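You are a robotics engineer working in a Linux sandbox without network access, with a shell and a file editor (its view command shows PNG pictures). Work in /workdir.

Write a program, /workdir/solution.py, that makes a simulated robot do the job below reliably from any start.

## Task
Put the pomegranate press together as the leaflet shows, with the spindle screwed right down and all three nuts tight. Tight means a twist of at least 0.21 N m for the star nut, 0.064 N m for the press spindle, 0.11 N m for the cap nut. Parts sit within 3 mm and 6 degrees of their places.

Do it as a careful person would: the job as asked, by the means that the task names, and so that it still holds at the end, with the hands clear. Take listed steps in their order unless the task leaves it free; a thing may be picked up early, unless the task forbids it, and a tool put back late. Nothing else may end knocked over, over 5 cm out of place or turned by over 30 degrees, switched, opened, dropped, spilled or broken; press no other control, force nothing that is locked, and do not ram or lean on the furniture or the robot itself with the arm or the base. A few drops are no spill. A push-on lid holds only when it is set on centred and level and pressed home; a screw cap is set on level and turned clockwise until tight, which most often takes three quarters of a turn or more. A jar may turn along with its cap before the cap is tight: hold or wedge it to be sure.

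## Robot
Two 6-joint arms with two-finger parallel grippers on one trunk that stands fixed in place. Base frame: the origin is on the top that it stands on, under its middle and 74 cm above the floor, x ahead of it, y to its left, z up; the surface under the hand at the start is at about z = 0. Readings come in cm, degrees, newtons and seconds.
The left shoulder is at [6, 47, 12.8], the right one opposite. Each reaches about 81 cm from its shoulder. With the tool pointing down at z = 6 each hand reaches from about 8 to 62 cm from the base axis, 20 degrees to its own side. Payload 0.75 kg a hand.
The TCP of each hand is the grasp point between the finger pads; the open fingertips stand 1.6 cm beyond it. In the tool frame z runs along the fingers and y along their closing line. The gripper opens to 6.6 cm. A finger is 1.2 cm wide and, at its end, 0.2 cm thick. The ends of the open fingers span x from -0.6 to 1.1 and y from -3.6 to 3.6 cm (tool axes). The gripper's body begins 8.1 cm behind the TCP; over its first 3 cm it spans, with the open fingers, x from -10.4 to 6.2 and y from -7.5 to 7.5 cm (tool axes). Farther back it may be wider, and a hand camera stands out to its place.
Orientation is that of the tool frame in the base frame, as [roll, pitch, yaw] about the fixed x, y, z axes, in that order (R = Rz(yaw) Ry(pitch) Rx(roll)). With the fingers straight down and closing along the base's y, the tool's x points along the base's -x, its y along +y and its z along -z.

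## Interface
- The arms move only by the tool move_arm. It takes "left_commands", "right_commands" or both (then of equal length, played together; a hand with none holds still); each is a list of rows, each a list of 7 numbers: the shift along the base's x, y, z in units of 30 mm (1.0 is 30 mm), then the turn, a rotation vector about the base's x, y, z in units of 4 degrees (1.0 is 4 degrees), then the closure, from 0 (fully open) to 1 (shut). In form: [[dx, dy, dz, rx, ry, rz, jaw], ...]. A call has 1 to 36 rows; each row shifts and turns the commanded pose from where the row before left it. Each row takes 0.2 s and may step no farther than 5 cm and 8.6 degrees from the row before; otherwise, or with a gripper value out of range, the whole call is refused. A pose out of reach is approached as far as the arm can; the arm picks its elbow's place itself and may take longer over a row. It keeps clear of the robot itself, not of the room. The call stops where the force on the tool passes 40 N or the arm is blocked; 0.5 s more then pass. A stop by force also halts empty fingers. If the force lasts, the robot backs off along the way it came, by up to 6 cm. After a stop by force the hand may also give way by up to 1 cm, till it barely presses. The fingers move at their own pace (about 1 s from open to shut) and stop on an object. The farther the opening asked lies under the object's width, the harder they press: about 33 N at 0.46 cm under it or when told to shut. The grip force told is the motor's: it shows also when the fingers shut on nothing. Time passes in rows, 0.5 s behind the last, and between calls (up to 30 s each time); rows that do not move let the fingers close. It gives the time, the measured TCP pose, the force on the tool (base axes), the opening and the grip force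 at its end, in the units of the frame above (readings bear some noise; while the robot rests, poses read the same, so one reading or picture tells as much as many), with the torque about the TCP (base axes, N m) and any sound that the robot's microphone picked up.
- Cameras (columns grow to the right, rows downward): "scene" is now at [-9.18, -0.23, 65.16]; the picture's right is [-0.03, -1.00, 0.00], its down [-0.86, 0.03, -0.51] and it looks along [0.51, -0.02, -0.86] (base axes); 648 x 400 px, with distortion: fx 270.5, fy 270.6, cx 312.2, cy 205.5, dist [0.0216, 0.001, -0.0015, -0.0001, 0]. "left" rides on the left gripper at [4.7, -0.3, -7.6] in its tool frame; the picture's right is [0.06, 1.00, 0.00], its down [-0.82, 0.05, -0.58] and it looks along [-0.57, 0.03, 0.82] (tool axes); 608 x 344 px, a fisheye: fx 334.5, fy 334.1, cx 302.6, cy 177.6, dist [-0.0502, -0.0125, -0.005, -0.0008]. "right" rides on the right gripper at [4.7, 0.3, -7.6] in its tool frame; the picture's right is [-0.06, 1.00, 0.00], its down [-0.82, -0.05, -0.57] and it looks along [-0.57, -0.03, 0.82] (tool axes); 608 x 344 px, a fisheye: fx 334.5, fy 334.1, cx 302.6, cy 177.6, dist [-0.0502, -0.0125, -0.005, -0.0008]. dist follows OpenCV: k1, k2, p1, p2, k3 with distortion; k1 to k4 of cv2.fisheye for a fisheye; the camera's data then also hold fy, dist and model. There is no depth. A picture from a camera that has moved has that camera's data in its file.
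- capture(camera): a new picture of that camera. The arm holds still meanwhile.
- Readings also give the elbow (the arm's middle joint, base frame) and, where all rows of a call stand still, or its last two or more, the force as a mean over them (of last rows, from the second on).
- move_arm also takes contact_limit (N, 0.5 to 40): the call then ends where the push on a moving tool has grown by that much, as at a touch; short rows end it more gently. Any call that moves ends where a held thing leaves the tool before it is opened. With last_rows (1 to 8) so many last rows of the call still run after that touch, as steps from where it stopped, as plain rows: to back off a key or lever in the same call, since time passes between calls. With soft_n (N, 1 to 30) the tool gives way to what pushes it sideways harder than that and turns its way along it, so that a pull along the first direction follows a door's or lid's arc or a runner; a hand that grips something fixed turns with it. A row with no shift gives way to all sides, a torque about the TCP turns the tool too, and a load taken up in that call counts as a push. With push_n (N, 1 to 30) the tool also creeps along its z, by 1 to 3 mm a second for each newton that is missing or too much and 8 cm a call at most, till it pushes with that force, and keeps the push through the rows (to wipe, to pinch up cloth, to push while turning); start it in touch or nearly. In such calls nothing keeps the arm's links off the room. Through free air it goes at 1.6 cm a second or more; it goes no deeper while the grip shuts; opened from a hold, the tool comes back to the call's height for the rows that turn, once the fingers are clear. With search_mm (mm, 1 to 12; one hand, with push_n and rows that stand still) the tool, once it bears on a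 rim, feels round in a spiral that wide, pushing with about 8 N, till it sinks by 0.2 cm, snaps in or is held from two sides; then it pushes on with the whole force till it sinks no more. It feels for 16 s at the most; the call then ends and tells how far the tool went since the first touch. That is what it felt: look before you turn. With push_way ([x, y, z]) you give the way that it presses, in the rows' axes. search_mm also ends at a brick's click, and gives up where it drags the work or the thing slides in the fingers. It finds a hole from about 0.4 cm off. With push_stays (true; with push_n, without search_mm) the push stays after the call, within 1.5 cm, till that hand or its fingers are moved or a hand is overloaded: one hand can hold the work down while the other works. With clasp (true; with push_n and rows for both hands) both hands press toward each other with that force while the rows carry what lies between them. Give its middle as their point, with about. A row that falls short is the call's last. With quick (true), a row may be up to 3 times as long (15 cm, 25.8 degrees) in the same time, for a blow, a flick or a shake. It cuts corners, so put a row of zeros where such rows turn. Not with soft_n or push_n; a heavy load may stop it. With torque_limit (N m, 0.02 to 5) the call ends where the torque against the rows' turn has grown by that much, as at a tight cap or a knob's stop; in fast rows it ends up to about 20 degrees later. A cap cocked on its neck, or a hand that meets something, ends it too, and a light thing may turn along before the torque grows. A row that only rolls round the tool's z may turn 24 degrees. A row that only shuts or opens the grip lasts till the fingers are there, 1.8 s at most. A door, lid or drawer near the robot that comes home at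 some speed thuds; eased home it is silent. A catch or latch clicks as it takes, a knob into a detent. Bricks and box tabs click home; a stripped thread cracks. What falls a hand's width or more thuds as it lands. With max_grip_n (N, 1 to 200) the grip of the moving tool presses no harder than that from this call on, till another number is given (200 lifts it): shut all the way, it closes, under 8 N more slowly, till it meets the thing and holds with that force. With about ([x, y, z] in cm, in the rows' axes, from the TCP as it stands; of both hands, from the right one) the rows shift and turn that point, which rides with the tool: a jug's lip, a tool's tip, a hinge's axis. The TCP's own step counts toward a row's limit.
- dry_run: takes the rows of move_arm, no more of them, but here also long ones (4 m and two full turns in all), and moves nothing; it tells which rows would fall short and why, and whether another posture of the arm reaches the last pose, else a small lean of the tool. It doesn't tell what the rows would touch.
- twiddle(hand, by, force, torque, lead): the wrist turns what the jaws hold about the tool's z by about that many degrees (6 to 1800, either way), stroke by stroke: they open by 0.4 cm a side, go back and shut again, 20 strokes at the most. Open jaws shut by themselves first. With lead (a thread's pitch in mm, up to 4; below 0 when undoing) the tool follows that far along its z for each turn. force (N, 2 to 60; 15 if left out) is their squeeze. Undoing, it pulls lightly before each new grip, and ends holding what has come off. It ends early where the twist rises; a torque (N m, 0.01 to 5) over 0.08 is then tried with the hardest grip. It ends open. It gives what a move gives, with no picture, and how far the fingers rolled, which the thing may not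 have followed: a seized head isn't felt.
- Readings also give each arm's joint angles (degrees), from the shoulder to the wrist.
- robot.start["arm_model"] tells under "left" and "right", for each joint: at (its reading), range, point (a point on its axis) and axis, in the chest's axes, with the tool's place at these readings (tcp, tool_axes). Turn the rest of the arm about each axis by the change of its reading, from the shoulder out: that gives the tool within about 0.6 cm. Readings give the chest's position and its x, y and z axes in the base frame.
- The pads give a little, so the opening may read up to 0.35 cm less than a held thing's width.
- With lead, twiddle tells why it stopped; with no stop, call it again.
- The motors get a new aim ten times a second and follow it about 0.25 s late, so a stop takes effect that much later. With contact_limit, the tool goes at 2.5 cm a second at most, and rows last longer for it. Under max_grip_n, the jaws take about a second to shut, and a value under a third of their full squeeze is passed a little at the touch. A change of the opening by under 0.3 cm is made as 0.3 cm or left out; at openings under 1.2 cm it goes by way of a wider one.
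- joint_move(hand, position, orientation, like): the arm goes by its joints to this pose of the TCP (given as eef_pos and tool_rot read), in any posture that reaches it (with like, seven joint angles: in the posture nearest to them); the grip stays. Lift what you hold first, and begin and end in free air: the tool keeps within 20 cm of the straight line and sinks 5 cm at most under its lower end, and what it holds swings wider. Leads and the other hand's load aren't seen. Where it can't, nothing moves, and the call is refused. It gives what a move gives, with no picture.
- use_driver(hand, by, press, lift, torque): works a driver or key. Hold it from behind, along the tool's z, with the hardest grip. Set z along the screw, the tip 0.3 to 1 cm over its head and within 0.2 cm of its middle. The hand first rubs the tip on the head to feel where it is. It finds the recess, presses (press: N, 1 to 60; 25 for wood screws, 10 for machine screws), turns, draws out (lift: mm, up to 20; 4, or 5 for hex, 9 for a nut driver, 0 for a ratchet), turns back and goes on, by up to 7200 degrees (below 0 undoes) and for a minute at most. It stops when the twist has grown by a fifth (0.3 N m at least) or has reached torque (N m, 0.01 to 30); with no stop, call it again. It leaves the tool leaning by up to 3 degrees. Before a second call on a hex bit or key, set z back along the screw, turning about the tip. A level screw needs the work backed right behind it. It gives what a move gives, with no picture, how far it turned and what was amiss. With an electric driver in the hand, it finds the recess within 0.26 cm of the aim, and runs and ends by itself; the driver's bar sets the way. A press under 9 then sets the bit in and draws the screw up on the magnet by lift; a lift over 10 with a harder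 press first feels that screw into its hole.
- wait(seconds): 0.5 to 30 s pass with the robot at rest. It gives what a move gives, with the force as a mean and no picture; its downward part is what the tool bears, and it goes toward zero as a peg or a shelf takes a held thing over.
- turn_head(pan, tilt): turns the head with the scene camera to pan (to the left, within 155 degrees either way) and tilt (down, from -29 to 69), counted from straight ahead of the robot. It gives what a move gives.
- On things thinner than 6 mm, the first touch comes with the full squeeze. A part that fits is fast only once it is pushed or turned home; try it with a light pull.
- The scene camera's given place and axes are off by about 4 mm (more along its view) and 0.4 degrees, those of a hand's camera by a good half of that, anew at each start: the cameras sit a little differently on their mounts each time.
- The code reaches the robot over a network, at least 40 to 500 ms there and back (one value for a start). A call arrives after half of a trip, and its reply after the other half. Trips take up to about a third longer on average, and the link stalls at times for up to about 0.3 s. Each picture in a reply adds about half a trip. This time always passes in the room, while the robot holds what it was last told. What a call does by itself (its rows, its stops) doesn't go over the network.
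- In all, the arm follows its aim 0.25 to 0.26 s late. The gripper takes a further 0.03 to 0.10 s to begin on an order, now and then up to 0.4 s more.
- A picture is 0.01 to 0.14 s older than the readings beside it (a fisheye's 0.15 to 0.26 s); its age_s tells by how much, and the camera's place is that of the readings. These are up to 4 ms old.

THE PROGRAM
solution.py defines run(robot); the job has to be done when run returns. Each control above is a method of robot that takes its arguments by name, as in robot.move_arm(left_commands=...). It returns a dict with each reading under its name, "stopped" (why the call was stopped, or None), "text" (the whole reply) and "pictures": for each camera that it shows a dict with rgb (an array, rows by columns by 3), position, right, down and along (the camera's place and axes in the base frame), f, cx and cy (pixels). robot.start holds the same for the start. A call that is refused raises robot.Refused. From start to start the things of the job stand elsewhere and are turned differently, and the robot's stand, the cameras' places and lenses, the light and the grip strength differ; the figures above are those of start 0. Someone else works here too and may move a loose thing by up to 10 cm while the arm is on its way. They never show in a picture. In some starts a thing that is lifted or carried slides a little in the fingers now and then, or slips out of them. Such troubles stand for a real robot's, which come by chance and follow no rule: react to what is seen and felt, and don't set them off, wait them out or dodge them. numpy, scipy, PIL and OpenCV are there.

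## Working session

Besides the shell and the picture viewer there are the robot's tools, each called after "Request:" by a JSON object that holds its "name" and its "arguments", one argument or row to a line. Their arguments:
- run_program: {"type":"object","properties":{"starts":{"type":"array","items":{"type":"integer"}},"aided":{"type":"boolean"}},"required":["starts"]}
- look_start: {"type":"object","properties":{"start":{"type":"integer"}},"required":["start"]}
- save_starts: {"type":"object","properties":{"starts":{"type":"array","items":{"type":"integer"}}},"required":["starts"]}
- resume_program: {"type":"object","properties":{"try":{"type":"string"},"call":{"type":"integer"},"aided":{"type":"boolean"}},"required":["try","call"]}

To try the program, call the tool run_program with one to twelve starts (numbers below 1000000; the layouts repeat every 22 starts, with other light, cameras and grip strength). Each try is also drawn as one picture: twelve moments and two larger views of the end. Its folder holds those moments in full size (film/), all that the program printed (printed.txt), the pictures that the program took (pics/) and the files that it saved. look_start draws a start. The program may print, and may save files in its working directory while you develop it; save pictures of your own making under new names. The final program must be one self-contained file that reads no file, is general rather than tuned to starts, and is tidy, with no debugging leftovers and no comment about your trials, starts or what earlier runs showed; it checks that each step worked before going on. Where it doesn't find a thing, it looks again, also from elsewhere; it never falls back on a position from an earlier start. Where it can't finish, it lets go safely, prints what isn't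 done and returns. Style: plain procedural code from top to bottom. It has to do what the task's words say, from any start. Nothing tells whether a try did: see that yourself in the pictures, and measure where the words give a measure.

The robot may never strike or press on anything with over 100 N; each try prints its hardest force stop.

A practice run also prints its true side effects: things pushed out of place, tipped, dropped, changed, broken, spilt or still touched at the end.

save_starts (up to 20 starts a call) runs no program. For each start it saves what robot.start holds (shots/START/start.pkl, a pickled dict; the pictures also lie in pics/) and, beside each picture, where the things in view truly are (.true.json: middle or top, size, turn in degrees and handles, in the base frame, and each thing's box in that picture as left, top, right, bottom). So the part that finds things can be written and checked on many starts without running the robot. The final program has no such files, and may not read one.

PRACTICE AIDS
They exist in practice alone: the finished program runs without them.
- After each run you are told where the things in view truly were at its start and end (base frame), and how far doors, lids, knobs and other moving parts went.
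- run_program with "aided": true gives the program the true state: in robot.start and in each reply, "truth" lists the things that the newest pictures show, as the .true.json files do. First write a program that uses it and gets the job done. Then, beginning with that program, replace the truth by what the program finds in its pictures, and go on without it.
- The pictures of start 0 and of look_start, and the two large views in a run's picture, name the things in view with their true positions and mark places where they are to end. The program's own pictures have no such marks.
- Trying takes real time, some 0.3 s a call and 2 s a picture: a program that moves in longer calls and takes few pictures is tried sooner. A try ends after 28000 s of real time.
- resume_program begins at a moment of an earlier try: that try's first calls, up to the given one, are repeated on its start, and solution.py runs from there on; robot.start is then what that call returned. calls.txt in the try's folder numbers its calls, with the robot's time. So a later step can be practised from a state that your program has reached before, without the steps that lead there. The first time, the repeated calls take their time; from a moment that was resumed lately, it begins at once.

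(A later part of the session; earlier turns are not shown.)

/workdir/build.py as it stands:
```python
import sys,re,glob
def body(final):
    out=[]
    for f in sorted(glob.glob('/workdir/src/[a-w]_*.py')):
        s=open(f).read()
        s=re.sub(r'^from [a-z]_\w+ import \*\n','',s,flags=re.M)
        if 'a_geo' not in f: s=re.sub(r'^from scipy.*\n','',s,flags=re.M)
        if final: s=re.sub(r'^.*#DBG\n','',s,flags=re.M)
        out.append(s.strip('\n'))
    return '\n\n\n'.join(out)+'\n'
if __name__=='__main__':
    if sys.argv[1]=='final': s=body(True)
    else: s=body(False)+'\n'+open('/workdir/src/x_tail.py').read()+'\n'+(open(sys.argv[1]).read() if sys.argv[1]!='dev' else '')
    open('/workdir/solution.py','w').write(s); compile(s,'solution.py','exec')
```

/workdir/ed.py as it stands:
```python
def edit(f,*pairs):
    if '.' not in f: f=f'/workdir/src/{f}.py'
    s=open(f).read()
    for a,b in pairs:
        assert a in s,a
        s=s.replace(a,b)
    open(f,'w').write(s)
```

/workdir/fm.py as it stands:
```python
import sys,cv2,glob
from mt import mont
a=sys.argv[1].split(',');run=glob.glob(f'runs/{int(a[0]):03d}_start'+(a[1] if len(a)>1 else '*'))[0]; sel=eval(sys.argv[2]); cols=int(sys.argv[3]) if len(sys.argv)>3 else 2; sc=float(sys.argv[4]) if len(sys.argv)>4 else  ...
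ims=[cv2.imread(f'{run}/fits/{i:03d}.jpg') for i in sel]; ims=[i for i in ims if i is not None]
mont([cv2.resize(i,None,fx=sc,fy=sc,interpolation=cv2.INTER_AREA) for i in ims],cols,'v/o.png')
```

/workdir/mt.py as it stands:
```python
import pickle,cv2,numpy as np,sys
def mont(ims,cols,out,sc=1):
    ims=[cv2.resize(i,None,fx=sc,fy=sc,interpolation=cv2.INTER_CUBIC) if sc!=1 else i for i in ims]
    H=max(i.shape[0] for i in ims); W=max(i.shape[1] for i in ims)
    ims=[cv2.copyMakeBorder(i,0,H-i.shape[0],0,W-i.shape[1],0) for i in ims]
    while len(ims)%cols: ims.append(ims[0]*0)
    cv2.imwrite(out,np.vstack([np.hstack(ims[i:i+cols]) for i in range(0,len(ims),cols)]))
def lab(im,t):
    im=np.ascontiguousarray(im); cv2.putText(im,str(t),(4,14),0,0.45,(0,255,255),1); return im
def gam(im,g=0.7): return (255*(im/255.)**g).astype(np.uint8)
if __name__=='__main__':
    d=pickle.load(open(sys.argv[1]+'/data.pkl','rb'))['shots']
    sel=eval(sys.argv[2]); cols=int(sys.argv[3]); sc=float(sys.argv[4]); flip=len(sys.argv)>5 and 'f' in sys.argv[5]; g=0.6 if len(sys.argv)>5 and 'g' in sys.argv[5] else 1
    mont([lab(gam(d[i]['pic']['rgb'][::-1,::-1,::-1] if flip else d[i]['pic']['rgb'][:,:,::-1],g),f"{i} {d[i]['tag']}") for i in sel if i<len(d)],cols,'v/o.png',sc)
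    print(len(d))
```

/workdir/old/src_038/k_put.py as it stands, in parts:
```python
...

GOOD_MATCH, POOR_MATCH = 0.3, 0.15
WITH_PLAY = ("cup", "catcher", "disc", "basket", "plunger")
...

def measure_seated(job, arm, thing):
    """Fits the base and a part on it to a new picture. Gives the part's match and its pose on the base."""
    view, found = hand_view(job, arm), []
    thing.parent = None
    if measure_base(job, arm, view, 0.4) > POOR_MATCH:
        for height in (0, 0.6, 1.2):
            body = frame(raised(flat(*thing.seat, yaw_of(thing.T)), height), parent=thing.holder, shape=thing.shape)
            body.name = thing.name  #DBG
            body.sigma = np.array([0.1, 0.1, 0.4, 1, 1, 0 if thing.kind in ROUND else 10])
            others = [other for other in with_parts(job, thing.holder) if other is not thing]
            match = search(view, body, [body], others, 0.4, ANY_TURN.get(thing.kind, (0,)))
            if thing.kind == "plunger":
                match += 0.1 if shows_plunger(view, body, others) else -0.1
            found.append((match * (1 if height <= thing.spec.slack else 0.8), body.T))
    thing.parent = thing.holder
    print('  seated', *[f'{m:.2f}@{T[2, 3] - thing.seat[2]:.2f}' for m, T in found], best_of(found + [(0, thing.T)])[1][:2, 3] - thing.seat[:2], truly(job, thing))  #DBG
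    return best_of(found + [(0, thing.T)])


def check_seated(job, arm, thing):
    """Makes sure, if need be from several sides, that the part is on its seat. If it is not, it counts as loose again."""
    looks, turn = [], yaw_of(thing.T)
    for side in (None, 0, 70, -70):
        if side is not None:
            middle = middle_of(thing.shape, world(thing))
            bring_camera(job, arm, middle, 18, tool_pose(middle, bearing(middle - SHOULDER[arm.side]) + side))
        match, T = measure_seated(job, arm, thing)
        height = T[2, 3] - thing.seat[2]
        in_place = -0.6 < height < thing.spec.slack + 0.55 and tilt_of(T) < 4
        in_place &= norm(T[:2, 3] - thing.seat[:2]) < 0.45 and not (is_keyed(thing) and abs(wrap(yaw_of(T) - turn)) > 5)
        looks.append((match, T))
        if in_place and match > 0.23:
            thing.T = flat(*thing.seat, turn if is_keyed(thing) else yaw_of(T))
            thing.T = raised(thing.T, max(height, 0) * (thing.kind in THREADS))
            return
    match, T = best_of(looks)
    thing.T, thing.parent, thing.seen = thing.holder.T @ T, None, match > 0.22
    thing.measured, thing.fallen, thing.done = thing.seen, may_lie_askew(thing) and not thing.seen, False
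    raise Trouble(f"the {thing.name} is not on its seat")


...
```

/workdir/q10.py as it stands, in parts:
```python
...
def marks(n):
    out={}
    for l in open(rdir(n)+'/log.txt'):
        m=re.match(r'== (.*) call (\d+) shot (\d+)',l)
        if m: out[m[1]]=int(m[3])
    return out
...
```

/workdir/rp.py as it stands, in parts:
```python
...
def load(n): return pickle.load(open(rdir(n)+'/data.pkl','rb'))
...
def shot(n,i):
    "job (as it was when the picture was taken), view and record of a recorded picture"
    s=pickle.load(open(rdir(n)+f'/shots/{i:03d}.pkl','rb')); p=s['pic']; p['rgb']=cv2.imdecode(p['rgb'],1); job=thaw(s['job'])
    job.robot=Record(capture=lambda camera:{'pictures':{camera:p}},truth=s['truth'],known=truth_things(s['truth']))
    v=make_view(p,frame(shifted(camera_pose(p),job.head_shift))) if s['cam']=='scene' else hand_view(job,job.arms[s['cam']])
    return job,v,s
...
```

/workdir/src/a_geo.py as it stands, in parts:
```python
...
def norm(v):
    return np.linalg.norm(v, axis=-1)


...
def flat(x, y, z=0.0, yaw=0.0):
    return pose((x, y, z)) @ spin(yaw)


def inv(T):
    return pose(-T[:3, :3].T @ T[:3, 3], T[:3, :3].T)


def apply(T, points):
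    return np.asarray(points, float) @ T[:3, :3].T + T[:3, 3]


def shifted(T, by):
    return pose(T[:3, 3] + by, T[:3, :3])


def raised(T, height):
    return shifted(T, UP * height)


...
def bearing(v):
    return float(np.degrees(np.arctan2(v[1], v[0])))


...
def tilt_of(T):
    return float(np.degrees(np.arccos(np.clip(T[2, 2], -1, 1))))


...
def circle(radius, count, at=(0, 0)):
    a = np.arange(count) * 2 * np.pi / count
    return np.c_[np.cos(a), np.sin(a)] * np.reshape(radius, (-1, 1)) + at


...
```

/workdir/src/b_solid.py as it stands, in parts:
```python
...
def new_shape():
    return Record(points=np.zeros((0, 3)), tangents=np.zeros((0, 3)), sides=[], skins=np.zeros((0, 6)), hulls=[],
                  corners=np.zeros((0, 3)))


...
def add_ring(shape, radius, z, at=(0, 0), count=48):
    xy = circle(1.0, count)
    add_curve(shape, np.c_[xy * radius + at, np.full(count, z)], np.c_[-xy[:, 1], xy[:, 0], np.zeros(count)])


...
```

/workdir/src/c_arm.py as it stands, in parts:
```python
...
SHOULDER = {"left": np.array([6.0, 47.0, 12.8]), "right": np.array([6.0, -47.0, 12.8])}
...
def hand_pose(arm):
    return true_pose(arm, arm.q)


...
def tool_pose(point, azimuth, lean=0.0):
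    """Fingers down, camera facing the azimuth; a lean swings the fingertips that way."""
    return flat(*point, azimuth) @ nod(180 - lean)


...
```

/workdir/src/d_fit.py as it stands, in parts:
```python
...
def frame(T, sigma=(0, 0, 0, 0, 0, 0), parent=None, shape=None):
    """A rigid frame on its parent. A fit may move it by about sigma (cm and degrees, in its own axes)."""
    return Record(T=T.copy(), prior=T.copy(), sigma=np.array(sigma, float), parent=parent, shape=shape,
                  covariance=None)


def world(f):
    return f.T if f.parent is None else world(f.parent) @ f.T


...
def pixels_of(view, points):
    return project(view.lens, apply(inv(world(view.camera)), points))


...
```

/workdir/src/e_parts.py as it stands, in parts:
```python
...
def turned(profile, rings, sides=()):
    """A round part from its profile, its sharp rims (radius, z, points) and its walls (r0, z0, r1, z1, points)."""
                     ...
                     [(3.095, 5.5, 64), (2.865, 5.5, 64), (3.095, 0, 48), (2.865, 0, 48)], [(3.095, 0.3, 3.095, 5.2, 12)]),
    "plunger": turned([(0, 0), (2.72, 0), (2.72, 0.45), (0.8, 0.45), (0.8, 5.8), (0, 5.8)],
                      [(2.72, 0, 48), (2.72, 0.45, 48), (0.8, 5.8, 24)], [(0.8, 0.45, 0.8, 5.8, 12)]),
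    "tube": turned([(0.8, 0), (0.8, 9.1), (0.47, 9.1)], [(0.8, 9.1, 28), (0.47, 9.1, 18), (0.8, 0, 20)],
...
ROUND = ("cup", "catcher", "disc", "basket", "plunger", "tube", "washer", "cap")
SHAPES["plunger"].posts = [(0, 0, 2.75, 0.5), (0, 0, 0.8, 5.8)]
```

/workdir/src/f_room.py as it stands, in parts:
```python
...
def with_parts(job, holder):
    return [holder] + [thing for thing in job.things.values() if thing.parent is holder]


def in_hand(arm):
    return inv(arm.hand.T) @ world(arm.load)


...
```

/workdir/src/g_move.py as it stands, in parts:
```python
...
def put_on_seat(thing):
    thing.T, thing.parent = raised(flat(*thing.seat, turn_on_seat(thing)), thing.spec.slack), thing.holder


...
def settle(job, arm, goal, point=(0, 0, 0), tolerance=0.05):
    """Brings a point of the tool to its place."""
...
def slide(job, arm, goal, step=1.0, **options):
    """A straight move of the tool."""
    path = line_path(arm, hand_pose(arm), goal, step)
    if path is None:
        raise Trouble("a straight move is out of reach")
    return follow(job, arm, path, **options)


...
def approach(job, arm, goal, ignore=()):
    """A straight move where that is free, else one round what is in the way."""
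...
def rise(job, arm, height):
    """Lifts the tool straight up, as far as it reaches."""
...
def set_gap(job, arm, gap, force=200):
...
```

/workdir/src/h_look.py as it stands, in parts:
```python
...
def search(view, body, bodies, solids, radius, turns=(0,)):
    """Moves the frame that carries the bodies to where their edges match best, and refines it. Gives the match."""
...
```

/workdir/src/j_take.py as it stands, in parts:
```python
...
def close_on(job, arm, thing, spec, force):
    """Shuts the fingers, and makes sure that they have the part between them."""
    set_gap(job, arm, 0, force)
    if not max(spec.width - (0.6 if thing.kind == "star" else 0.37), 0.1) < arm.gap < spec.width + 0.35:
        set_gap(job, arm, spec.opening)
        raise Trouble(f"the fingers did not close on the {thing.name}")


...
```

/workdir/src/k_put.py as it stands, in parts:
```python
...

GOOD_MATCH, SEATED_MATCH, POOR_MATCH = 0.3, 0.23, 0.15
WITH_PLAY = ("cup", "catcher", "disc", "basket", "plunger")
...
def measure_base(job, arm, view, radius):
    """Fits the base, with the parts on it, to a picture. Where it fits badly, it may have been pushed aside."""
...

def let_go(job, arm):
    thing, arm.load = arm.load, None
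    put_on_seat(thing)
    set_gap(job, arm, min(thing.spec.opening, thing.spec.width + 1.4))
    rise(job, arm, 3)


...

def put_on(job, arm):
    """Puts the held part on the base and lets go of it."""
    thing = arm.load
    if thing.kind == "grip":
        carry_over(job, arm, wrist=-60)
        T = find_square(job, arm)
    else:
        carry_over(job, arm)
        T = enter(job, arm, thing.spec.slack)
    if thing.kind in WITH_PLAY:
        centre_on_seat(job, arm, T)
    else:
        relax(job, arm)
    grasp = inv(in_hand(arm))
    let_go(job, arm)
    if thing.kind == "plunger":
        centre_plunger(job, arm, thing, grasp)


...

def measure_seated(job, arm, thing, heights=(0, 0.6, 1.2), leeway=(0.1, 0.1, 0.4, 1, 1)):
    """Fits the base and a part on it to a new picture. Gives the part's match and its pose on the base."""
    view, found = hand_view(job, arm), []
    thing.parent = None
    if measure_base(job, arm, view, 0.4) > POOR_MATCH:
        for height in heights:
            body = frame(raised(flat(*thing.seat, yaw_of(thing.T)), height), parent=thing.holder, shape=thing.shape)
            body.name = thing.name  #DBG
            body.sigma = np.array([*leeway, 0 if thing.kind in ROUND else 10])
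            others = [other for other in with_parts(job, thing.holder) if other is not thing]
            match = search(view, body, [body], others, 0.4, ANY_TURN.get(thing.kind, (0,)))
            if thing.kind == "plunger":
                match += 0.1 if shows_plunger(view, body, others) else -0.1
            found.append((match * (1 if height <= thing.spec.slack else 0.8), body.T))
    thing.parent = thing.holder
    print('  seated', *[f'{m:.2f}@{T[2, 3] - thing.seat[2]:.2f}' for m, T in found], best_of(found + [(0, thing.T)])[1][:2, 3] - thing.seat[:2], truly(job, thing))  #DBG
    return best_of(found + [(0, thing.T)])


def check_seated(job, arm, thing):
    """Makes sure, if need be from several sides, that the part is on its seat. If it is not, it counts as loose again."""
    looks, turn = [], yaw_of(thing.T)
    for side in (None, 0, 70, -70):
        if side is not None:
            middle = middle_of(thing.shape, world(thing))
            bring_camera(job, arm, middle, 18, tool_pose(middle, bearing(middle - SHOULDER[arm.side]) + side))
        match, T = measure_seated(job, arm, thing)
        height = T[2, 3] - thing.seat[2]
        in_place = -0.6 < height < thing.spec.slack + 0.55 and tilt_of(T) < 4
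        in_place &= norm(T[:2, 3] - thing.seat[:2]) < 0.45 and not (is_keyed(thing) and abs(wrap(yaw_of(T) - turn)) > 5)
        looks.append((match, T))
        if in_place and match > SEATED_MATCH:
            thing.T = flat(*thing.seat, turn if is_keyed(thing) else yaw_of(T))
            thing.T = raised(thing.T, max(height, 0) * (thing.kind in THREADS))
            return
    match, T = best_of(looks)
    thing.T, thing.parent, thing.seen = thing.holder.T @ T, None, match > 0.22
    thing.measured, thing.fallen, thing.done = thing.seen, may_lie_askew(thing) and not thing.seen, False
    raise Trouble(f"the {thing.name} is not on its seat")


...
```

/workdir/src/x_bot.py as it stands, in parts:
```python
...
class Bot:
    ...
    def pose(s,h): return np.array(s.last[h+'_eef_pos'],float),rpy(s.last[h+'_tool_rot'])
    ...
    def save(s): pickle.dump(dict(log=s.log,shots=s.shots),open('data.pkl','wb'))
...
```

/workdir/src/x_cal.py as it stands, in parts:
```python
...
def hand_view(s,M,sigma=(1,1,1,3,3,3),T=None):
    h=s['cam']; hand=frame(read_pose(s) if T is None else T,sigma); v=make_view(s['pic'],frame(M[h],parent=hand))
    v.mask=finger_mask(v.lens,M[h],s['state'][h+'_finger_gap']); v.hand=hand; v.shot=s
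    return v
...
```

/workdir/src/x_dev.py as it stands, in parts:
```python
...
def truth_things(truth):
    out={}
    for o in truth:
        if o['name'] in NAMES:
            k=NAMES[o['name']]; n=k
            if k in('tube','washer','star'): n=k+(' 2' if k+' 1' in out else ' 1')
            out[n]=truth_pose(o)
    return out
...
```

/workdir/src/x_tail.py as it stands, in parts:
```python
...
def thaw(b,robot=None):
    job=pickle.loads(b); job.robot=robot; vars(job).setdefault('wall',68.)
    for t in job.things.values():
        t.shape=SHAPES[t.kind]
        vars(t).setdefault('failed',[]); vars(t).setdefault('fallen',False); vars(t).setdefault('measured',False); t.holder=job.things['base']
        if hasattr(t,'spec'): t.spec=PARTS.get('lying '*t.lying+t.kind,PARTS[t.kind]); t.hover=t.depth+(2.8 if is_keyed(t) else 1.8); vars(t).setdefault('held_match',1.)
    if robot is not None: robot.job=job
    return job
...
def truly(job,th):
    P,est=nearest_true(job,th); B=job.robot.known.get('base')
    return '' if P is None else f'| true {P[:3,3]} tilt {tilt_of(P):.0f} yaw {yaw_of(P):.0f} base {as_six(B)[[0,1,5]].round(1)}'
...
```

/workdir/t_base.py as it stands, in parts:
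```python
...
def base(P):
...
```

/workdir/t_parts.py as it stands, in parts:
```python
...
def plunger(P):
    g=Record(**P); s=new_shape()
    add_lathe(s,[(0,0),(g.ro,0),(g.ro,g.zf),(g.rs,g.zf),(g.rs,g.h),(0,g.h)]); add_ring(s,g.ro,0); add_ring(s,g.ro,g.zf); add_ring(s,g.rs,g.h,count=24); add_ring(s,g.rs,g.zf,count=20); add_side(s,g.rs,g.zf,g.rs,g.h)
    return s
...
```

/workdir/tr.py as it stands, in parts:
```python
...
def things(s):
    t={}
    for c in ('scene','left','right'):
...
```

```bash
cd /workdir; grep -v "gap" runs/040_start234/log.txt | sed 's/tilt.*//; s/calls.*//' | tr '\n' ' ' | sed 's/LOOK/\nLOOK/g; s/  */ /g; s/| true//g' | cut -c1-250; python fm.py 40,234 '[0,1,2,3,4,5]' 3 0.8
```

```text
LOOK 0 15 -30 163 1 seated 0.23@-0.01 [ 0.01 -0.17]  [-0.07 -0.29 7.8 ] 
LOOK 90 15 -30 175 1 seated 0.22@0.00 [-0. -0.09]  [-0.07 -0.29 7.8 ] 
LOOK -90 15 -30 174 2 seated 0.29@0.00 [-0.05 -0.28]  [-0.07 -0.29 7.8 ] 
LOOK 0 20 -30 163 3 seated 0.23@0.00 [ 0. -0.16]  [-0.07 -0.29 7.8 ] 
LOOK 0 15 0 157 4 seated 0.26@-0.01 [ 0.02 -0.2 ]  [-0.07 -0.29 7.8 ] 
LOOK 90 15 0 145 5 seated 0.26@0.00 [-0.01 -0.09]  [-0.07 -0.29 7.8 ] 
LOOK -90 15 0 145 6 seated 0.23@-0.01 [-0.12 -0.11]  [-0.07 -0.29 7.8 ] 
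LOOK 0 15 -30 163 7 seated 0.26@-0.01 [-0.03 -0.25]  [-0.07 -0.29 7.8 ] CYCLE 0 [-0.24 0.06 0. ] [ 0.03 -0.01 -0.13 0.21 0.08 -0.21] 
LOOK 0 15 -30 163 8 seated 0.22@-0.00 [0.05 0. ]  [0. 0.01 7.8 ] CYCLE 1 [ 0.02 -0.03 0. ] [ 0.01 0.01 -0.07 -0.08 -0.07 -0.16] 
LOOK 0 15 -30 162 9 seated 0.23@-0.01 [0.09 0.06]  [0. 0.01 7.8 ] CYCLE 2 [ 0.05 -0.09 0. ] [-0.06 -0. -0.27 0.13 -0.43 0.17] 
LOOK 0 15 -30 163 10 seated 0.27@0.01 [0.04 0. ]  [-0.11 0.1 7.8 ] CYCLE 3 [ 0.08 -0.03 0. ] [ 0. -0.02 -0.22 0.2 0.39 0.14] 
LOOK 0 15 -30 163 11 seated 0.27@0.00 [-0.05 -0.08]  [-0.21 0.1 7.8 ] CYCLE 4 [-0.07 0.06 -0. ] [ 0.07 -0. -0.19 0.68 0.21 -0.06] 
LOOK 0 15 -30 162 12 seated 0.28@0.00 [0.05 0.02]  [-0.11 0.2 7.8 ] CYCLE 5 [-0.11 0.16 -0. ] [ 0.05 -0.04 -0.26 0.08 0.31 -0.01] 
LOOK 0 15 -30 163 13 seated 0.22@0.01 [ 0.17 -0.01]  [-0.01 0.21 7.8 ] CYCLE 6 [-0.03 -0.17 0. ] [-0. -0.03 -0.09 -0.75 0.05 -0.05] 
LOOK 0 15 -30 163 14 seated 0.28@0.01 [0.09 0.08]  [-0.01 0.21 7.8 ] 
```

View /workdir/v/o.png

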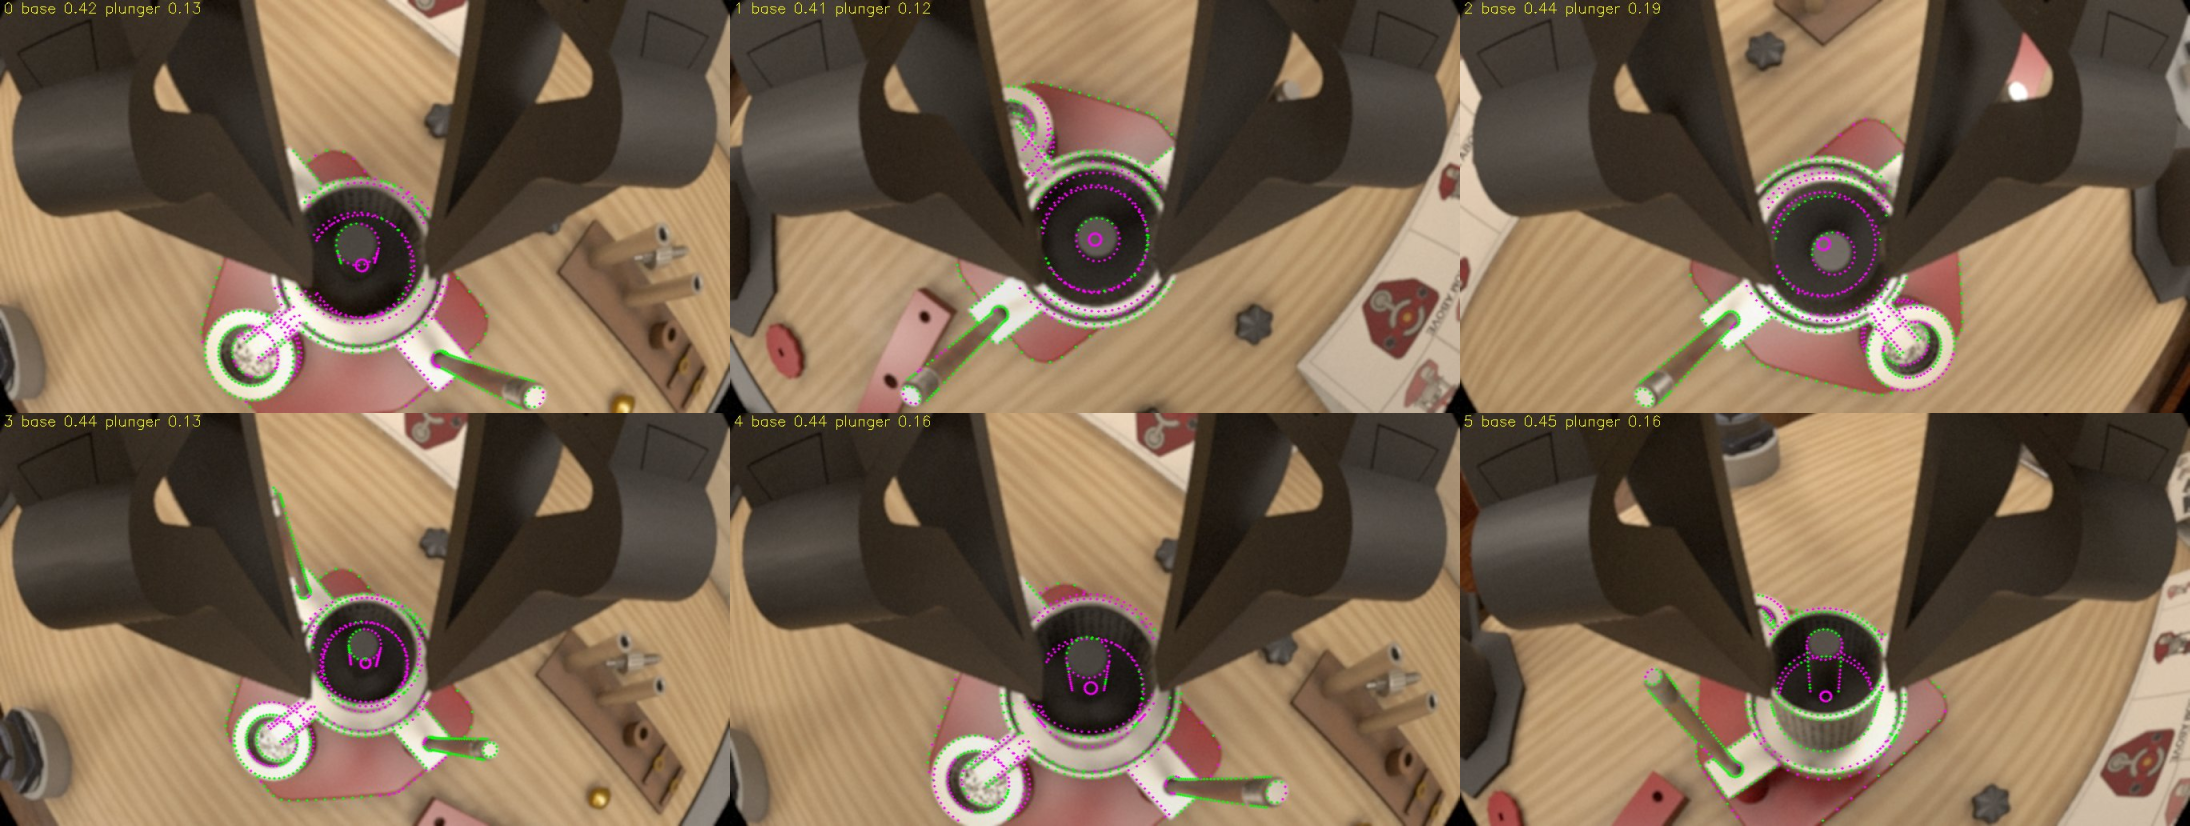

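```bash
cd /workdir && cat > q44.py <<'EOF'
exec(open('rp.py').read())
import io,contextlib
def draw(*a): pass
ims=[]
for i in range(15):
    job,v,s=shot((40,234),i); arm=job.arms['right']; pl=job.things['plunger']; pl.parent=None
    m=measure_base(job,arm,v,0.4); base=job.things['base']; T=truth_things(s['truth']); t=(inv(T['base'])@T['plunger'])[:2,3]
    out=[]
    for r in (0.7,0.75,0.8):
        sh=new_shape(); add_ring(sh,r,5.8,count=48)
        b=frame(flat(0,0,7.82),(0.25,0.25,0.02,0,0,0),base,sh); mm=search(v,b,[b],[],0.45,(0,)); out.append(f'{mm:.2f} {b.T[:2,3]-t}')
    print(i,round(m,2),t,*out)
    p=pixels_of(v,apply(base.T,(0,0,13.6)))[...].astype(int).ravel()
    if i<8:
        c=(255*(v.rgb[p[1]-45:p[1]+45,p[0]-45:p[0]+45,::-1]/255.)**.6).astype(np.uint8); c=cv2.resize(c,None,fx=4,fy=4,interpolation=cv2.INTER_CUBIC)
        for q in pixels_of(v,apply(world(b),np.c_[circle(.8,24),np.full(24,5.8)])): cv2.circle(c,tuple(np.round((q-p+45.5)*4-.5).astype(int)),1,(0,255,0),-1)
        ims.append(c)
cv2.imwrite('v/o.png',np.vstack([np.hstack(ims[:4]),np.hstack(ims[4:])]))
EOF
python q44.py; sed -n 70,161p src/h_look.py
```

```text
0 0.42 [-0.07 -0.29] 0.28 [0.01 0.12] 0.35 [0.04 0.1 ] 0.18 [0.11 0.09]
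1 0.41 [-0.07 -0.29] 0.51 [0.02 0.11] 0.26 [0.05 0.15] 0.17 [0.11 0.19]
2 0.44 [-0.07 -0.29] 0.55 [0.01 0.09] 0.27 [0.05 0.13] 0.18 [0.11 0.16]
3 0.44 [-0.07 -0.29] 0.41 [0.01 0.06] 0.39 [0.03 0.06] 0.22 [0.11 0.11]
4 0.44 [-0.07 -0.29] 0.29 [0.   0.13] 0.35 [0.04 0.09] 0.21 [0.1  0.14]
5 0.45 [-0.07 -0.29] 0.43 [-0.03  0.13] 0.37 [-0.01  0.15] 0.19 [0.04 0.22]
6 0.4 [-0.07 -0.29] 0.39 [0.   0.16] 0.38 [-0.03  0.14] 0.24 [-0.1   0.14]
7 0.4 [-0.07 -0.29] 0.25 [0.01 0.08] 0.36 [0.02 0.06] 0.21 [0.09 0.01]
8 0.42 [0.   0.01] 0.27 [-0.    0.06] 0.35 [0.03 0.04] 0.18 [ 0.07 -0.02]
9 0.41 [0.   0.01] 0.24 [0.01 0.09] 0.37 [0.04 0.05] 0.20 [ 0.07 -0.  ]
10 0.43 [-0.11  0.1 ] 0.26 [0.01 0.01] 0.34 [0.03 0.01] 0.21 [0.11 0.  ]
11 0.41 [-0.21  0.1 ] 0.26 [0.02 0.03] 0.35 [ 0.07 -0.01] 0.22 [ 0.11 -0.02]
12 0.41 [-0.11  0.2 ] 0.19 [ 0.02 -0.02] 0.35 [ 0.04 -0.  ] 0.22 [ 0.11 -0.02]
13 0.42 [-0.01  0.21] 0.25 [0.04 0.01] 0.36 [ 0.08 -0.02] 0.20 [ 0.12 -0.07]
14 0.43 [-0.01  0.21] 0.29 [0.   0.03] 0.36 [0.04 0.01] 0.20 [-0.01 -0.07]
    gx, gy = (cv2.copyMakeBorder(g, *[reach] * 4, cv2.BORDER_CONSTANT) for g in view.slopes)
    some = slice(None, None, len(edges.index) // 130 + 1)
    scores = []
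    for (x, y), (a, b) in zip(np.round(edges.pixels[some]).astype(int), edges.normals[some]):
        X, Y = (g[y:y + 2 * reach + 1, x:x + 2 * reach + 1] for g in (gx, gy))
        strength = np.maximum(norm(X * a + Y * b) - norm(X * b - Y * a), 0)
        scores.append(strength / (strength + 6))
    return cv2.GaussianBlur(np.mean(scores, 0), (0, 0), 1.2)


def search(view, body, bodies, solids, radius, turns=(0,)):
    """Moves the frame that carries the bodies to where their edges match best, and refines it. Gives the match."""
    start, camera = body.T, world(view.camera)
    guesses = []
    for turn in turns:
        body.T = start @ spin(turn)
        found = [visible_edges(view, other, bodies + solids) for other in bodies]
        edges = Record(**{key: np.concatenate([getattr(e, key) for e in found]) for key in ("index", "pixels", "normals")})
        if len(edges.index) < 10:
            continue
        middle = np.vstack([apply(world(e.body), e.points) for e in found]).mean(0)
        reach = int(min(radius * view.lens.f[0] / norm(middle - camera[:3, 3]), 60)) + 2
        scores = shift_scores(view, edges, reach)
        rows, columns = np.nonzero(scores == cv2.dilate(scores, np.ones((5, 5))))
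        for k in np.argsort(-scores[rows, columns])[:3]:
            ray = camera[:3, :3] @ pixel_rays(view.lens, pixels_of(view, middle) + (columns[k] - reach, rows[k] - reach))[0]
            sight = middle - camera[:3, 3]
            shift = ray * (sight[2] / ray[2] if unit(sight)[2] < -0.5 else norm(sight)) - sight
            above = np.eye(4) if body.parent is None else world(body.parent)
            guesses.append((scores[rows[k], columns[k]], inv(above) @ shifted(world(body), shift)))
    guesses.sort(key=lambda guess: -guess[0])
    best = 0.0, start, None
    for score, T in guesses[:4]:
        if score > 0.7 * guesses[0][0]:
            body.T = T
            fit([(view, bodies, solids)], (6, 3, 2))
            best = max(best, (agreement(view, bodies, solids), body.T, body.covariance), key=lambda found: found[0])
    _, body.T, body.covariance = best
    return best[0]


def best_of(choices):
    return max(choices, key=lambda choice: choice[0], default=(-9, None))


def solve_errors(arm, mark, first, sightings):
    """Joint offsets and gains, and a place of the mark near its first, that explain the sightings. Gives their misfits."""

    def misfits(x):
        arm.errors, mark.T = x[:12], first @ flat(x[12], x[13], 0, x[14])
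        return np.array([weight @ as_six(inv(true_pose(arm, q) @ seen) @ mark.T) for q, seen, weight in sightings])

    spread = np.r_[2.5, 0.7, 0.7, 2.5, 2.5, 4, np.full(6, 0.8), 0.8, 0.8, 3]
    x = least_squares(lambda x: np.r_[misfits(x).ravel(), x / spread], np.zeros(15), loss="soft_l1", f_scale=1.5).x
    return norm(misfits(x))


def calibrate_arm(job, arm, mark, count):
    """Looks at a thing from well spread postures to learn how the tool's true pose differs from the read one."""
    set_gap(job, arm, FULL_GAP)
    room = surroundings(job, arm)
    large = mark.kind == "base"
    centre = apply(mark.T, (0, -2, 4) if large else (0, 0, 1))
    toward = bearing(centre - SHOULDER[arm.side])
    poses = [looking_at(arm, centre, distance, toward + azimuth, lean, bank) for distance in ((26, 32) if large else (21, 26))
             for azimuth in range(-120, 121, 30) for lean in (-10, 10, 30, 45) for bank in (-12, 12)]
    poses = [(motor_angles(arm, T), T) for T in poses]
    poses = [(q, T) for q, T in poses if within_limits(q, 4) and abs(q[3]) < 50 and clearance(room, T, 3) > 4]
    sightings, visited, first = [], [arm.q], mark.T
    for _ in range(2 * count):
        if not poses or len(sightings) >= count:
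            break
        spread = [min(norm((q - v) * (2, 2, 1, 2, 1, 0.5)) for v in visited) for q, _ in poses]
        q, T = poses.pop(int(np.argmax(spread)))
        try:
            travel(job, arm, T)
        except Trouble:
            continue
        visited.append(q)
        view = hand_view(job, arm)
        mark.T = flat(*mark.T[:2, 3], 0, yaw_of(mark.T))
        seen = frame(mark.T, (2, 2, 1, 3, 3, 6), shape=mark.shape)
        carried = [frame(thing.T, parent=seen, shape=thing.shape) for thing in job.things.values() if thing.parent is mark]
        early = len(sightings) < 2
        if search(view, seen, [seen] + carried, [], 4.5 if early else 2, range(-12, 13, 4) if early else (-2, 2)) > 0.3:
            doubt = 2 * seen.covariance + np.diag(np.square([0.1, 0.1, 0.1, 0.25, 0.25, 0.35]))
            sightings.append((arm.q, inv(arm.hand.T) @ seen.T, np.linalg.cholesky(np.linalg.inv(doubt)).T))
            misfits = solve_errors(arm, mark, first, sightings)
    if len(sightings) < 3 or np.median(misfits) > 5:
        raise Trouble(f"the {mark.kind} was not seen well enough to calibrate the {arm.side} arm")
    arm.calibrated = True
    print('  calibrated', arm.side, misfits, arm.errors)  #DBG
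```

View /workdir/v/o.png

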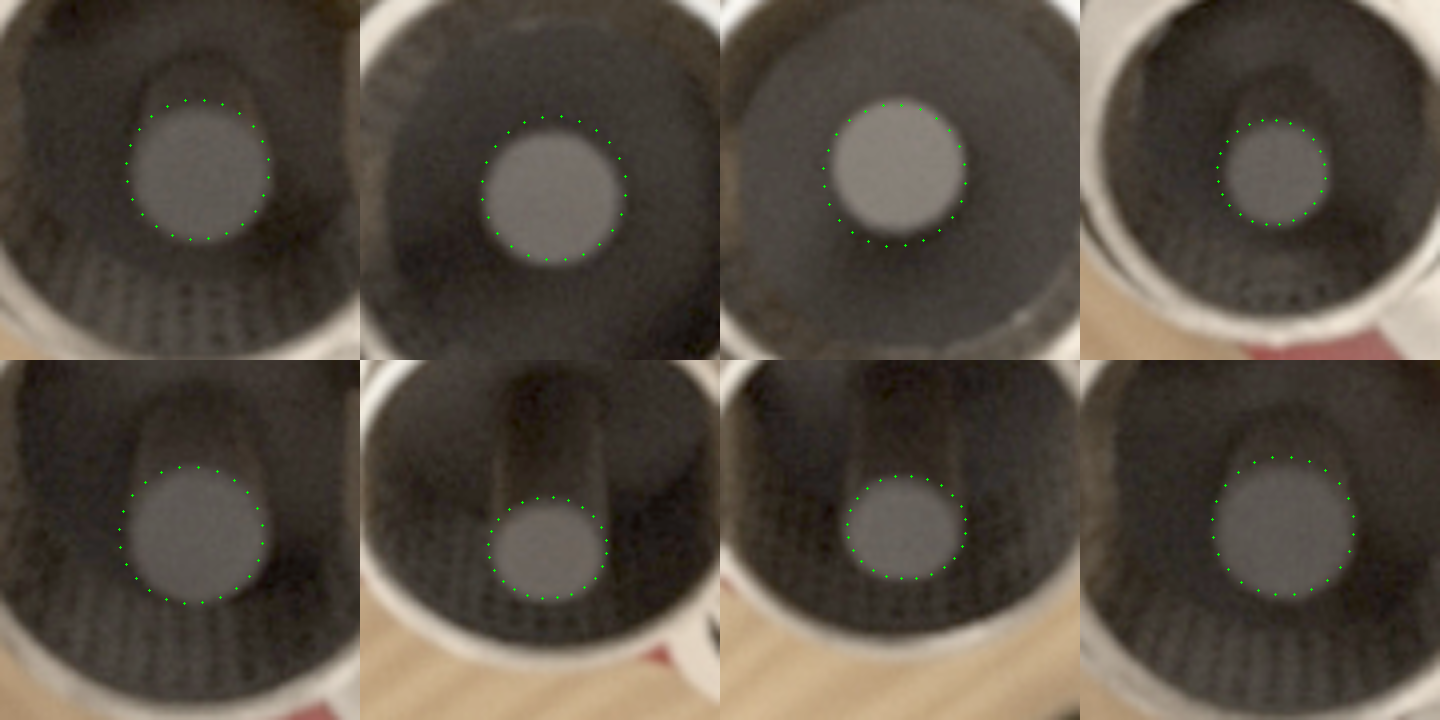

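```bash
cd /workdir && cat > q45.py <<'EOF'
exec(open('rp.py').read())
import io,contextlib,os,time
def draw(*a): pass
k='plunger'; R=[]; M=[]
def ring(r,z=5.8):
    sh=new_shape(); add_ring(sh,r,z,count=48); return sh
def full(r,s): return turned([(0, 0), (2.72, 0), (2.72, 0.45), (s, 0.45), (s, 5.7),(r,5.8), (0, 5.8)],[(2.72, 0, 48), (2.72, 0.45, 48), (r, 5.8, 32)], [(s, 0.45, s, 5.7, 12)])
V=[ring(.69),ring(.72),ring(.75),ring(.78),full(.72,.8),full(.72,.76),full(.75,.75)]
for d in sorted(glob.glob('runs/03[02478]_*'))[int(sys.argv[1])::2]:
    run=(int(d[5:8]),int(d.split('start')[1])); L=open(d+'/log.txt').read(); marks={m[0]:int(m[1]) for m in re.findall(r'== (.*?) call \d+ shot (\d+)',L)}
    if k not in marks: continue
    for i in range(marks[k],marks[k]-5,-1):
        s=pickle.load(open(d+f'/shots/{i-1:03d}.pkl','rb'))
        if thaw(s['job']).arms['right'].load is not None: break
    job,v,s=shot(run,i); arm=job.arms['right']; th=job.things[k]; th.parent=None; base=th.holder
    measure_base(job,arm,v,0.4); others=with_parts(job,base); o=[]; mm=[]
    for sh in V:
        b=frame(flat(0,0,7.82),(0.25,0.25,0.02,0,0,0),base,sh); mm.append(search(v,b,[b],others,0.45,(0,))); o+=[*b.T[:2,3]]
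    T=truth_things(s['truth']); H=inv(base.T)@arm.hand.T
    R.append([*(inv(T['base'])@T[k])[:2,3],*o,180-tilt_of(H),*mm])
np.save(f'v/r{sys.argv[1]}.npy',R)
EOF
export OMP_NUM_THREADS=1; (python q45.py 0 & python q45.py 1; wait); python - <<'EOF'
import numpy as np
R=np.r_[np.load('v/r0.npy'),np.load('v/r1.npy')]; lean=R[:,16]
for c in range(1,8):
    e=R[:,2*c:2*c+2]-R[:,:2]; print(c,'match %.2f err %.3f upright %.3f leaned %.3f'%(R[:,16+c].mean(),e.std(),e[lean<12].std(),e[lean>12].std()),np.sort(np.hypot(*e.T))[-4:].round(2))
print((lean>12).sum(),R[lean<12,:2].std(),R[lean>12,:2].std())
EOF
```

```text
1 match 0.28 err 0.112 upright 0.075 leaned 0.163 [0.26 0.29 0.38 0.68]
2 match 0.31 err 0.086 upright 0.069 leaned 0.114 [0.25 0.26 0.26 0.29]
3 match 0.27 err 0.089 upright 0.077 leaned 0.110 [0.21 0.21 0.24 0.25]
4 match 0.30 err 0.082 upright 0.075 leaned 0.096 [0.17 0.17 0.19 0.23]
5 match 0.26 err 0.082 upright 0.060 leaned 0.112 [0.25 0.25 0.26 0.29]
6 match 0.23 err 0.088 upright 0.069 leaned 0.117 [0.25 0.25 0.27 0.29]
7 match 0.21 err 0.085 upright 0.073 leaned 0.106 [0.21 0.22 0.24 0.25]
18 0.13016739208625847 0.14132097118301362
```

```bash
cd /workdir && cat > q44.py <<'EOF'
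exec(open('rp.py').read())
def draw(*a): pass
def ring(r,z=5.8):
    sh=new_shape(); add_ring(sh,r,z,count=48); return sh
def full(r,s): return turned([(0, 0), (2.72, 0), (2.72, 0.45), (s, 0.45), (s, 5.7),(r,5.8), (0, 5.8)],[(2.72, 0, 48), (2.72, 0.45, 48), (r, 5.8, 32)], [(s, 0.45, s, 5.7, 12)])
for i in range(15):
    job,v,s=shot((40,234),i); arm=job.arms['right']; pl=job.things['plunger']; pl.parent=None
    m=measure_base(job,arm,v,0.4); base=job.things['base']; T=truth_things(s['truth']); t=(inv(T['base'])@T['plunger'])[:2,3]
    out=[]
    for sh in (ring(.72),full(.72,.8)):
        b=frame(flat(0,0,7.82),(0.25,0.25,0.02,0,0,0),base,sh); mm=search(v,b,[b],with_parts(job,base),0.45,(0,)); out.append(f'{mm:.2f} {b.T[:2,3]-t}')
    print(i,round(m,2),t,*out)
EOF
python q44.py
```

```text
0 0.42 [-0.07 -0.29] 0.36 [0.02 0.11] 0.20 [0.02 0.1 ]
1 0.41 [-0.07 -0.29] 0.46 [0.02 0.11] 0.28 [0.02 0.11]
2 0.44 [-0.07 -0.29] 0.47 [0.01 0.09] 0.30 [0.01 0.08]
3 0.44 [-0.07 -0.29] 0.46 [0.02 0.06] 0.24 [0.02 0.05]
4 0.44 [-0.07 -0.29] 0.35 [0.02 0.11] 0.22 [0.02 0.11]
5 0.45 [-0.07 -0.29] 0.45 [-0.02  0.14] 0.28 [-0.02  0.14]
6 0.4 [-0.07 -0.29] 0.42 [-0.    0.16] 0.23 [-0.    0.16]
7 0.4 [-0.07 -0.29] 0.34 [0.02 0.06] 0.24 [0.01 0.06]
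8 0.42 [0.   0.01] 0.35 [0.01 0.05] 0.19 [0.01 0.06]
9 0.41 [0.   0.01] 0.31 [0.04 0.07] 0.18 [0.04 0.08]
10 0.43 [-0.11  0.1 ] 0.34 [0.02 0.01] 0.18 [0.03 0.  ]
11 0.41 [-0.21  0.1 ] 0.29 [ 0.05 -0.  ] 0.16 [ 0.15 -0.14]
12 0.41 [-0.11  0.2 ] 0.29 [0.04 0.  ] 0.16 [ 0.16 -0.18]
13 0.42 [-0.01  0.21] 0.32 [ 0.07 -0.01] 0.20 [ 0.07 -0.  ]
14 0.43 [-0.01  0.21] 0.36 [0.02 0.02] 0.18 [ 0.05 -0.02]
```

```bash
cd /workdir && cat > v/e.py <<'EOF'
from ed import edit
s=open('src/k_put.py').read()
a=s.index('def let_go'); b=s.index('def put_on(')
s=s[:a]+'''def let_go(job, arm, thing):
    set_gap(job, arm, min(thing.spec.opening, thing.spec.width + 1.4))
    rise(job, arm, 3)


def plunger_offset(job, arm, plunger):
    """How far the plunger's top face is off the press's axis, as seen from above. Zero where that is not clear."""
    base, top = plunger.holder, apply(world(plunger), PLUNGER_TOP.corners.mean(0))
    bring_camera(job, arm, top, 15, tool_pose(top, bearing(top - SHOULDER[arm.side]), -30))
    view, face = hand_view(job, arm), frame(pose(plunger.seat), (0.25, 0.25, 0.02, 0, 0, 0), base, PLUNGER_TOP)
    clear = measure_base(job, arm, view, 0.4) > GOOD_MATCH and search(view, face, [face], [], 0.45) > 0.2
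    print('  plunger off', clear, face.T[:2, 3], round(tilt_of(world(view.camera))), truly(job, plunger))  #DBG
    return base.T[:3, :2] @ face.T[:2, 3] * clear


def centre_plunger(job, arm, plunger, T, point):
    """The plunger has the basket's play as well as its own. If need be, the tool takes it again at T and shifts it."""
    for _ in range(3):
        offset = plunger_offset(job, arm, plunger)
        if not 0.13 < norm(offset) < 0.5:
            break
        approach(job, arm, raised(T, 3))
        slide(job, arm, T, 0.5)
        settle(job, arm, T, plunger.spec.pinch, 0.04)
        close_on(job, arm, plunger, plunger.spec, plunger.spec.force)
        T = shifted(T, -offset)
        settle(job, arm, raised(T, 0.15), point, 0.04)
        let_go(job, arm, plunger)


'''+s[b:]
open('src/k_put.py','w').write(s)
edit('k_put',
('''    grasp = inv(in_hand(arm))
    let_go(job, arm)
    if thing.kind == "plunger":
        centre_plunger(job, arm, thing, grasp)
''','''    T, point, arm.load = hand_pose(arm), in_hand(arm)[:3, 3], None
    put_on_seat(thing)
    let_go(job, arm, thing)
    if thing.kind == "plunger":
        centre_plunger(job, arm, thing, T, point)
'''),
('def measure_seated(job, arm, thing, heights=(0, 0.6, 1.2), leeway=(0.1, 0.1, 0.4, 1, 1)):','def measure_seated(job, arm, thing):'),
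('for height in heights:','for height in (0, 0.6, 1.2):'),
('np.array([*leeway, 0 if thing.kind in ROUND else 10])','np.array([0.1, 0.1, 0.4, 1, 1, 0 if thing.kind in ROUND else 10])'),
('GOOD_MATCH, SEATED_MATCH, POOR_MATCH = 0.3, 0.23, 0.15','GOOD_MATCH, POOR_MATCH = 0.3, 0.15'),
('in_place and match > SEATED_MATCH','in_place and match > 0.23'))
edit('e_parts',
('''(0.8, 0.45), (0.8, 5.8), (0, 5.8)],
                      [(2.72, 0, 48), (2.72, 0.45, 48), (0.8, 5.8, 24)], [(0.8, 0.45, 0.8, 5.8, 12)]),''','''(0.8, 0.45), (0.8, 5.7), (0.72, 5.8), (0, 5.8)],
                      [(2.72, 0, 48), (2.72, 0.45, 48), (0.72, 5.8, 32)], [(0.8, 0.45, 0.8, 5.7, 12)]),'''),
('''SHAPES["plunger"].posts = [(0, 0, 2.75, 0.5), (0, 0, 0.8, 5.8)]''','''SHAPES["plunger"].posts = [(0, 0, 2.75, 0.5), (0, 0, 0.8, 5.8)]
PLUNGER_TOP = turned([(0.72, 5.8), (0, 5.8)], [(0.72, 5.8, 48)])'''))
EOF
PYTHONPATH=/workdir python v/e.py; cat src/b_solid.py | sed -n 1,60p; cat > q44.py <<'EOF'
exec(open('rp.py').read())
def draw(*a): pass
def bring_camera(*a): pass
print(PLUNGER_TOP.corners.mean(0))
for i in range(0,15,2):
    job,v,s=shot((40,234),i); arm=job.arms['right']; pl=job.things['plunger']
    print(plunger_offset(job,arm,pl)); print(measure_seated(job,arm,pl)[0])
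EOF
python q44.py
```

```text
from a_geo import *
# ---------------------------------------------------------------- shapes: edges to look for and solids that hide them


def new_shape():
    return Record(points=np.zeros((0, 3)), tangents=np.zeros((0, 3)), sides=[], skins=np.zeros((0, 6)), hulls=[],
                  corners=np.zeros((0, 3)))


def add_curve(shape, points, tangents):
    shape.points = np.r_[shape.points, points]
    shape.tangents = np.r_[shape.tangents, unit(tangents)]


def add_ring(shape, radius, z, at=(0, 0), count=48):
    xy = circle(1.0, count)
    add_curve(shape, np.c_[xy * radius + at, np.full(count, z)], np.c_[-xy[:, 1], xy[:, 0], np.zeros(count)])


def add_line(shape, a, b, count=8):
    a, b = np.asarray(a, float), np.asarray(b, float)
    t = (np.arange(count)[:, None] + 1) / (count + 1)
    add_curve(shape, a + (b - a) * t, np.tile(b - a, (count, 1)))


def add_loop(shape, outline, z):
    along = np.roll(outline, -1, 0) - np.roll(outline, 1, 0)
    add_curve(shape, np.c_[outline, np.full(len(outline), z)], np.c_[along, np.zeros(len(outline))])


def add_side(shape, r0, z0, r1, z1, at=(0, 0), count=8):
    """A round wall, which shows as two outlines that depend on where it is seen from."""
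    shape.sides.append((at[0], at[1], r0, z0, r1, z1, count))


def add_lathe(shape, profile, at=(0, 0)):
    skins = [(at[0], at[1], *a, *b) for a, b in zip(profile, profile[1:])]
    shape.skins = np.r_[shape.skins, skins]
    shape.corners = np.vstack([shape.corners] + [np.c_[circle(r, 12, at), np.full(12, z)] for r, z in profile])


def add_hull(shape, corners):
    corners = np.asarray(corners, float)
    shape.hulls.append(np.unique(ConvexHull(corners).equations.round(5), axis=0))
    shape.corners = np.r_[shape.corners, corners]


def box(x, y, z):
    return np.array([(a, b, c) for a in x for b in y for c in z], float)


def add_block(shape, x, y, z, counts=(8, 8), foot=False):
    """A box with the edges of its top, and of its foot if asked."""
    add_hull(shape, box(x, y, z))
    for height in z[::-1] if foot else z[1:]:
        for k in (0, 1):
            if counts[0]:
                add_line(shape, (x[0], y[k], height), (x[1], y[k], height), counts[0])
            if counts[1]:
                add_line(shape, (x[k], y[0], height), (x[k], y[1], height), counts[1])
[-0.  -0.   5.8]
  plunger off True [-0.05 -0.17] 163 | true [-0.07 -0.29  7.8 ] tilt 0 yaw 46 base [ 32.7 -16.9 -95. ]
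[-0.16  0.07  0.  ]
  seated 0.30@0.04 0.24@0.19 0.22@0.45 [-0.04 -0.12] | true [-0.07 -0.29  7.8 ] tilt 0 yaw 46 base [ 32.7 -16.9 -95. ]
0.29675901098448665
  plunger off True [-0.06 -0.2 ] 174 | true [-0.07 -0.29  7.8 ] tilt 0 yaw 46 base [ 32.7 -16.9 -95. ]
[-0.19  0.08  0.  ]
  seated 0.42@-0.29 0.27@0.17 0.22@0.62 [-0.02 -0.18] | true [-0.07 -0.29  7.8 ] tilt 0 yaw 46 base [ 32.7 -16.9 -95. ]
0.4157889080347086
  plunger off True [-0.05 -0.17] 157 | true [-0.07 -0.29  7.8 ] tilt 0 yaw 46 base [ 32.7 -16.9 -95. ]
[-0.16  0.06  0.  ]
  seated 0.32@-0.07 0.26@0.11 0.26@0.34 [-0.04 -0.13] | true [-0.07 -0.29  7.8 ] tilt 0 yaw 46 base [ 32.7 -16.9 -95. ]
0.32377086872502225
  plunger off True [-0.07 -0.12] 145 | true [-0.07 -0.29  7.8 ] tilt 0 yaw 46 base [ 32.7 -16.9 -95. ]
[-0.11  0.08  0.  ]
  seated 0.32@-0.16 0.26@-0.05 0.16@1.43 [-0.01 -0.04] | true [-0.07 -0.29  7.8 ] tilt 0 yaw 46 base [ 32.7 -16.9 -95. ]
0.3215598537053841
  plunger off True [0.02 0.07] 163 | true [0.   0.01 7.8 ] tilt 0 yaw 46 base [ 32.7 -16.9 -95. ]
[ 0.06 -0.02  0.  ]
  seated 0.29@0.16 0.23@0.31 0.23@0.49 [0.03 0.01] | true [0.   0.01 7.8 ] tilt 0 yaw 46 base [ 32.7 -16.9 -95. ]
0.291468650958317
  plunger off True [-0.08  0.12] 163 | true [-0.11  0.1   7.8 ] tilt 0 yaw 46 base [ 32.7 -16.9 -95. ]
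[ 0.13  0.07 -0.  ]
  seated 0.35@0.29 0.28@0.53 0.28@0.76 [ 0.04 -0.01] | true [-0.11  0.1   7.8 ] tilt 0 yaw 46 base [ 32.7 -16.9 -95. ]
0.35334130894340043
  plunger off True [-0.08  0.21] 162 | true [-0.11  0.2   7.8 ] tilt 0 yaw 45 base [ 32.7 -16.9 -95. ]
[ 0.22  0.05 -0.  ]
  seated 0.35@0.49 0.28@0.75 0.28@0.90 [0.05 0.01] | true [-0.11  0.2   7.8 ] tilt 0 yaw 45 base [ 32.7 -16.9 -95. ]
0.35060460873337274
  plunger off True [0.01 0.22] 163 | true [-0.01  0.21  7.8 ] tilt 0 yaw 45 base [ 32.7 -16.9 -95. ]
[ 0.22 -0.03  0.  ]
  seated 0.36@0.37 0.29@0.58 0.28@0.80 [0.1  0.07] | true [-0.01  0.21  7.8 ] tilt 0 yaw 45 base [ 32.7 -16.9 -95. ]
0.36227847891996323
```

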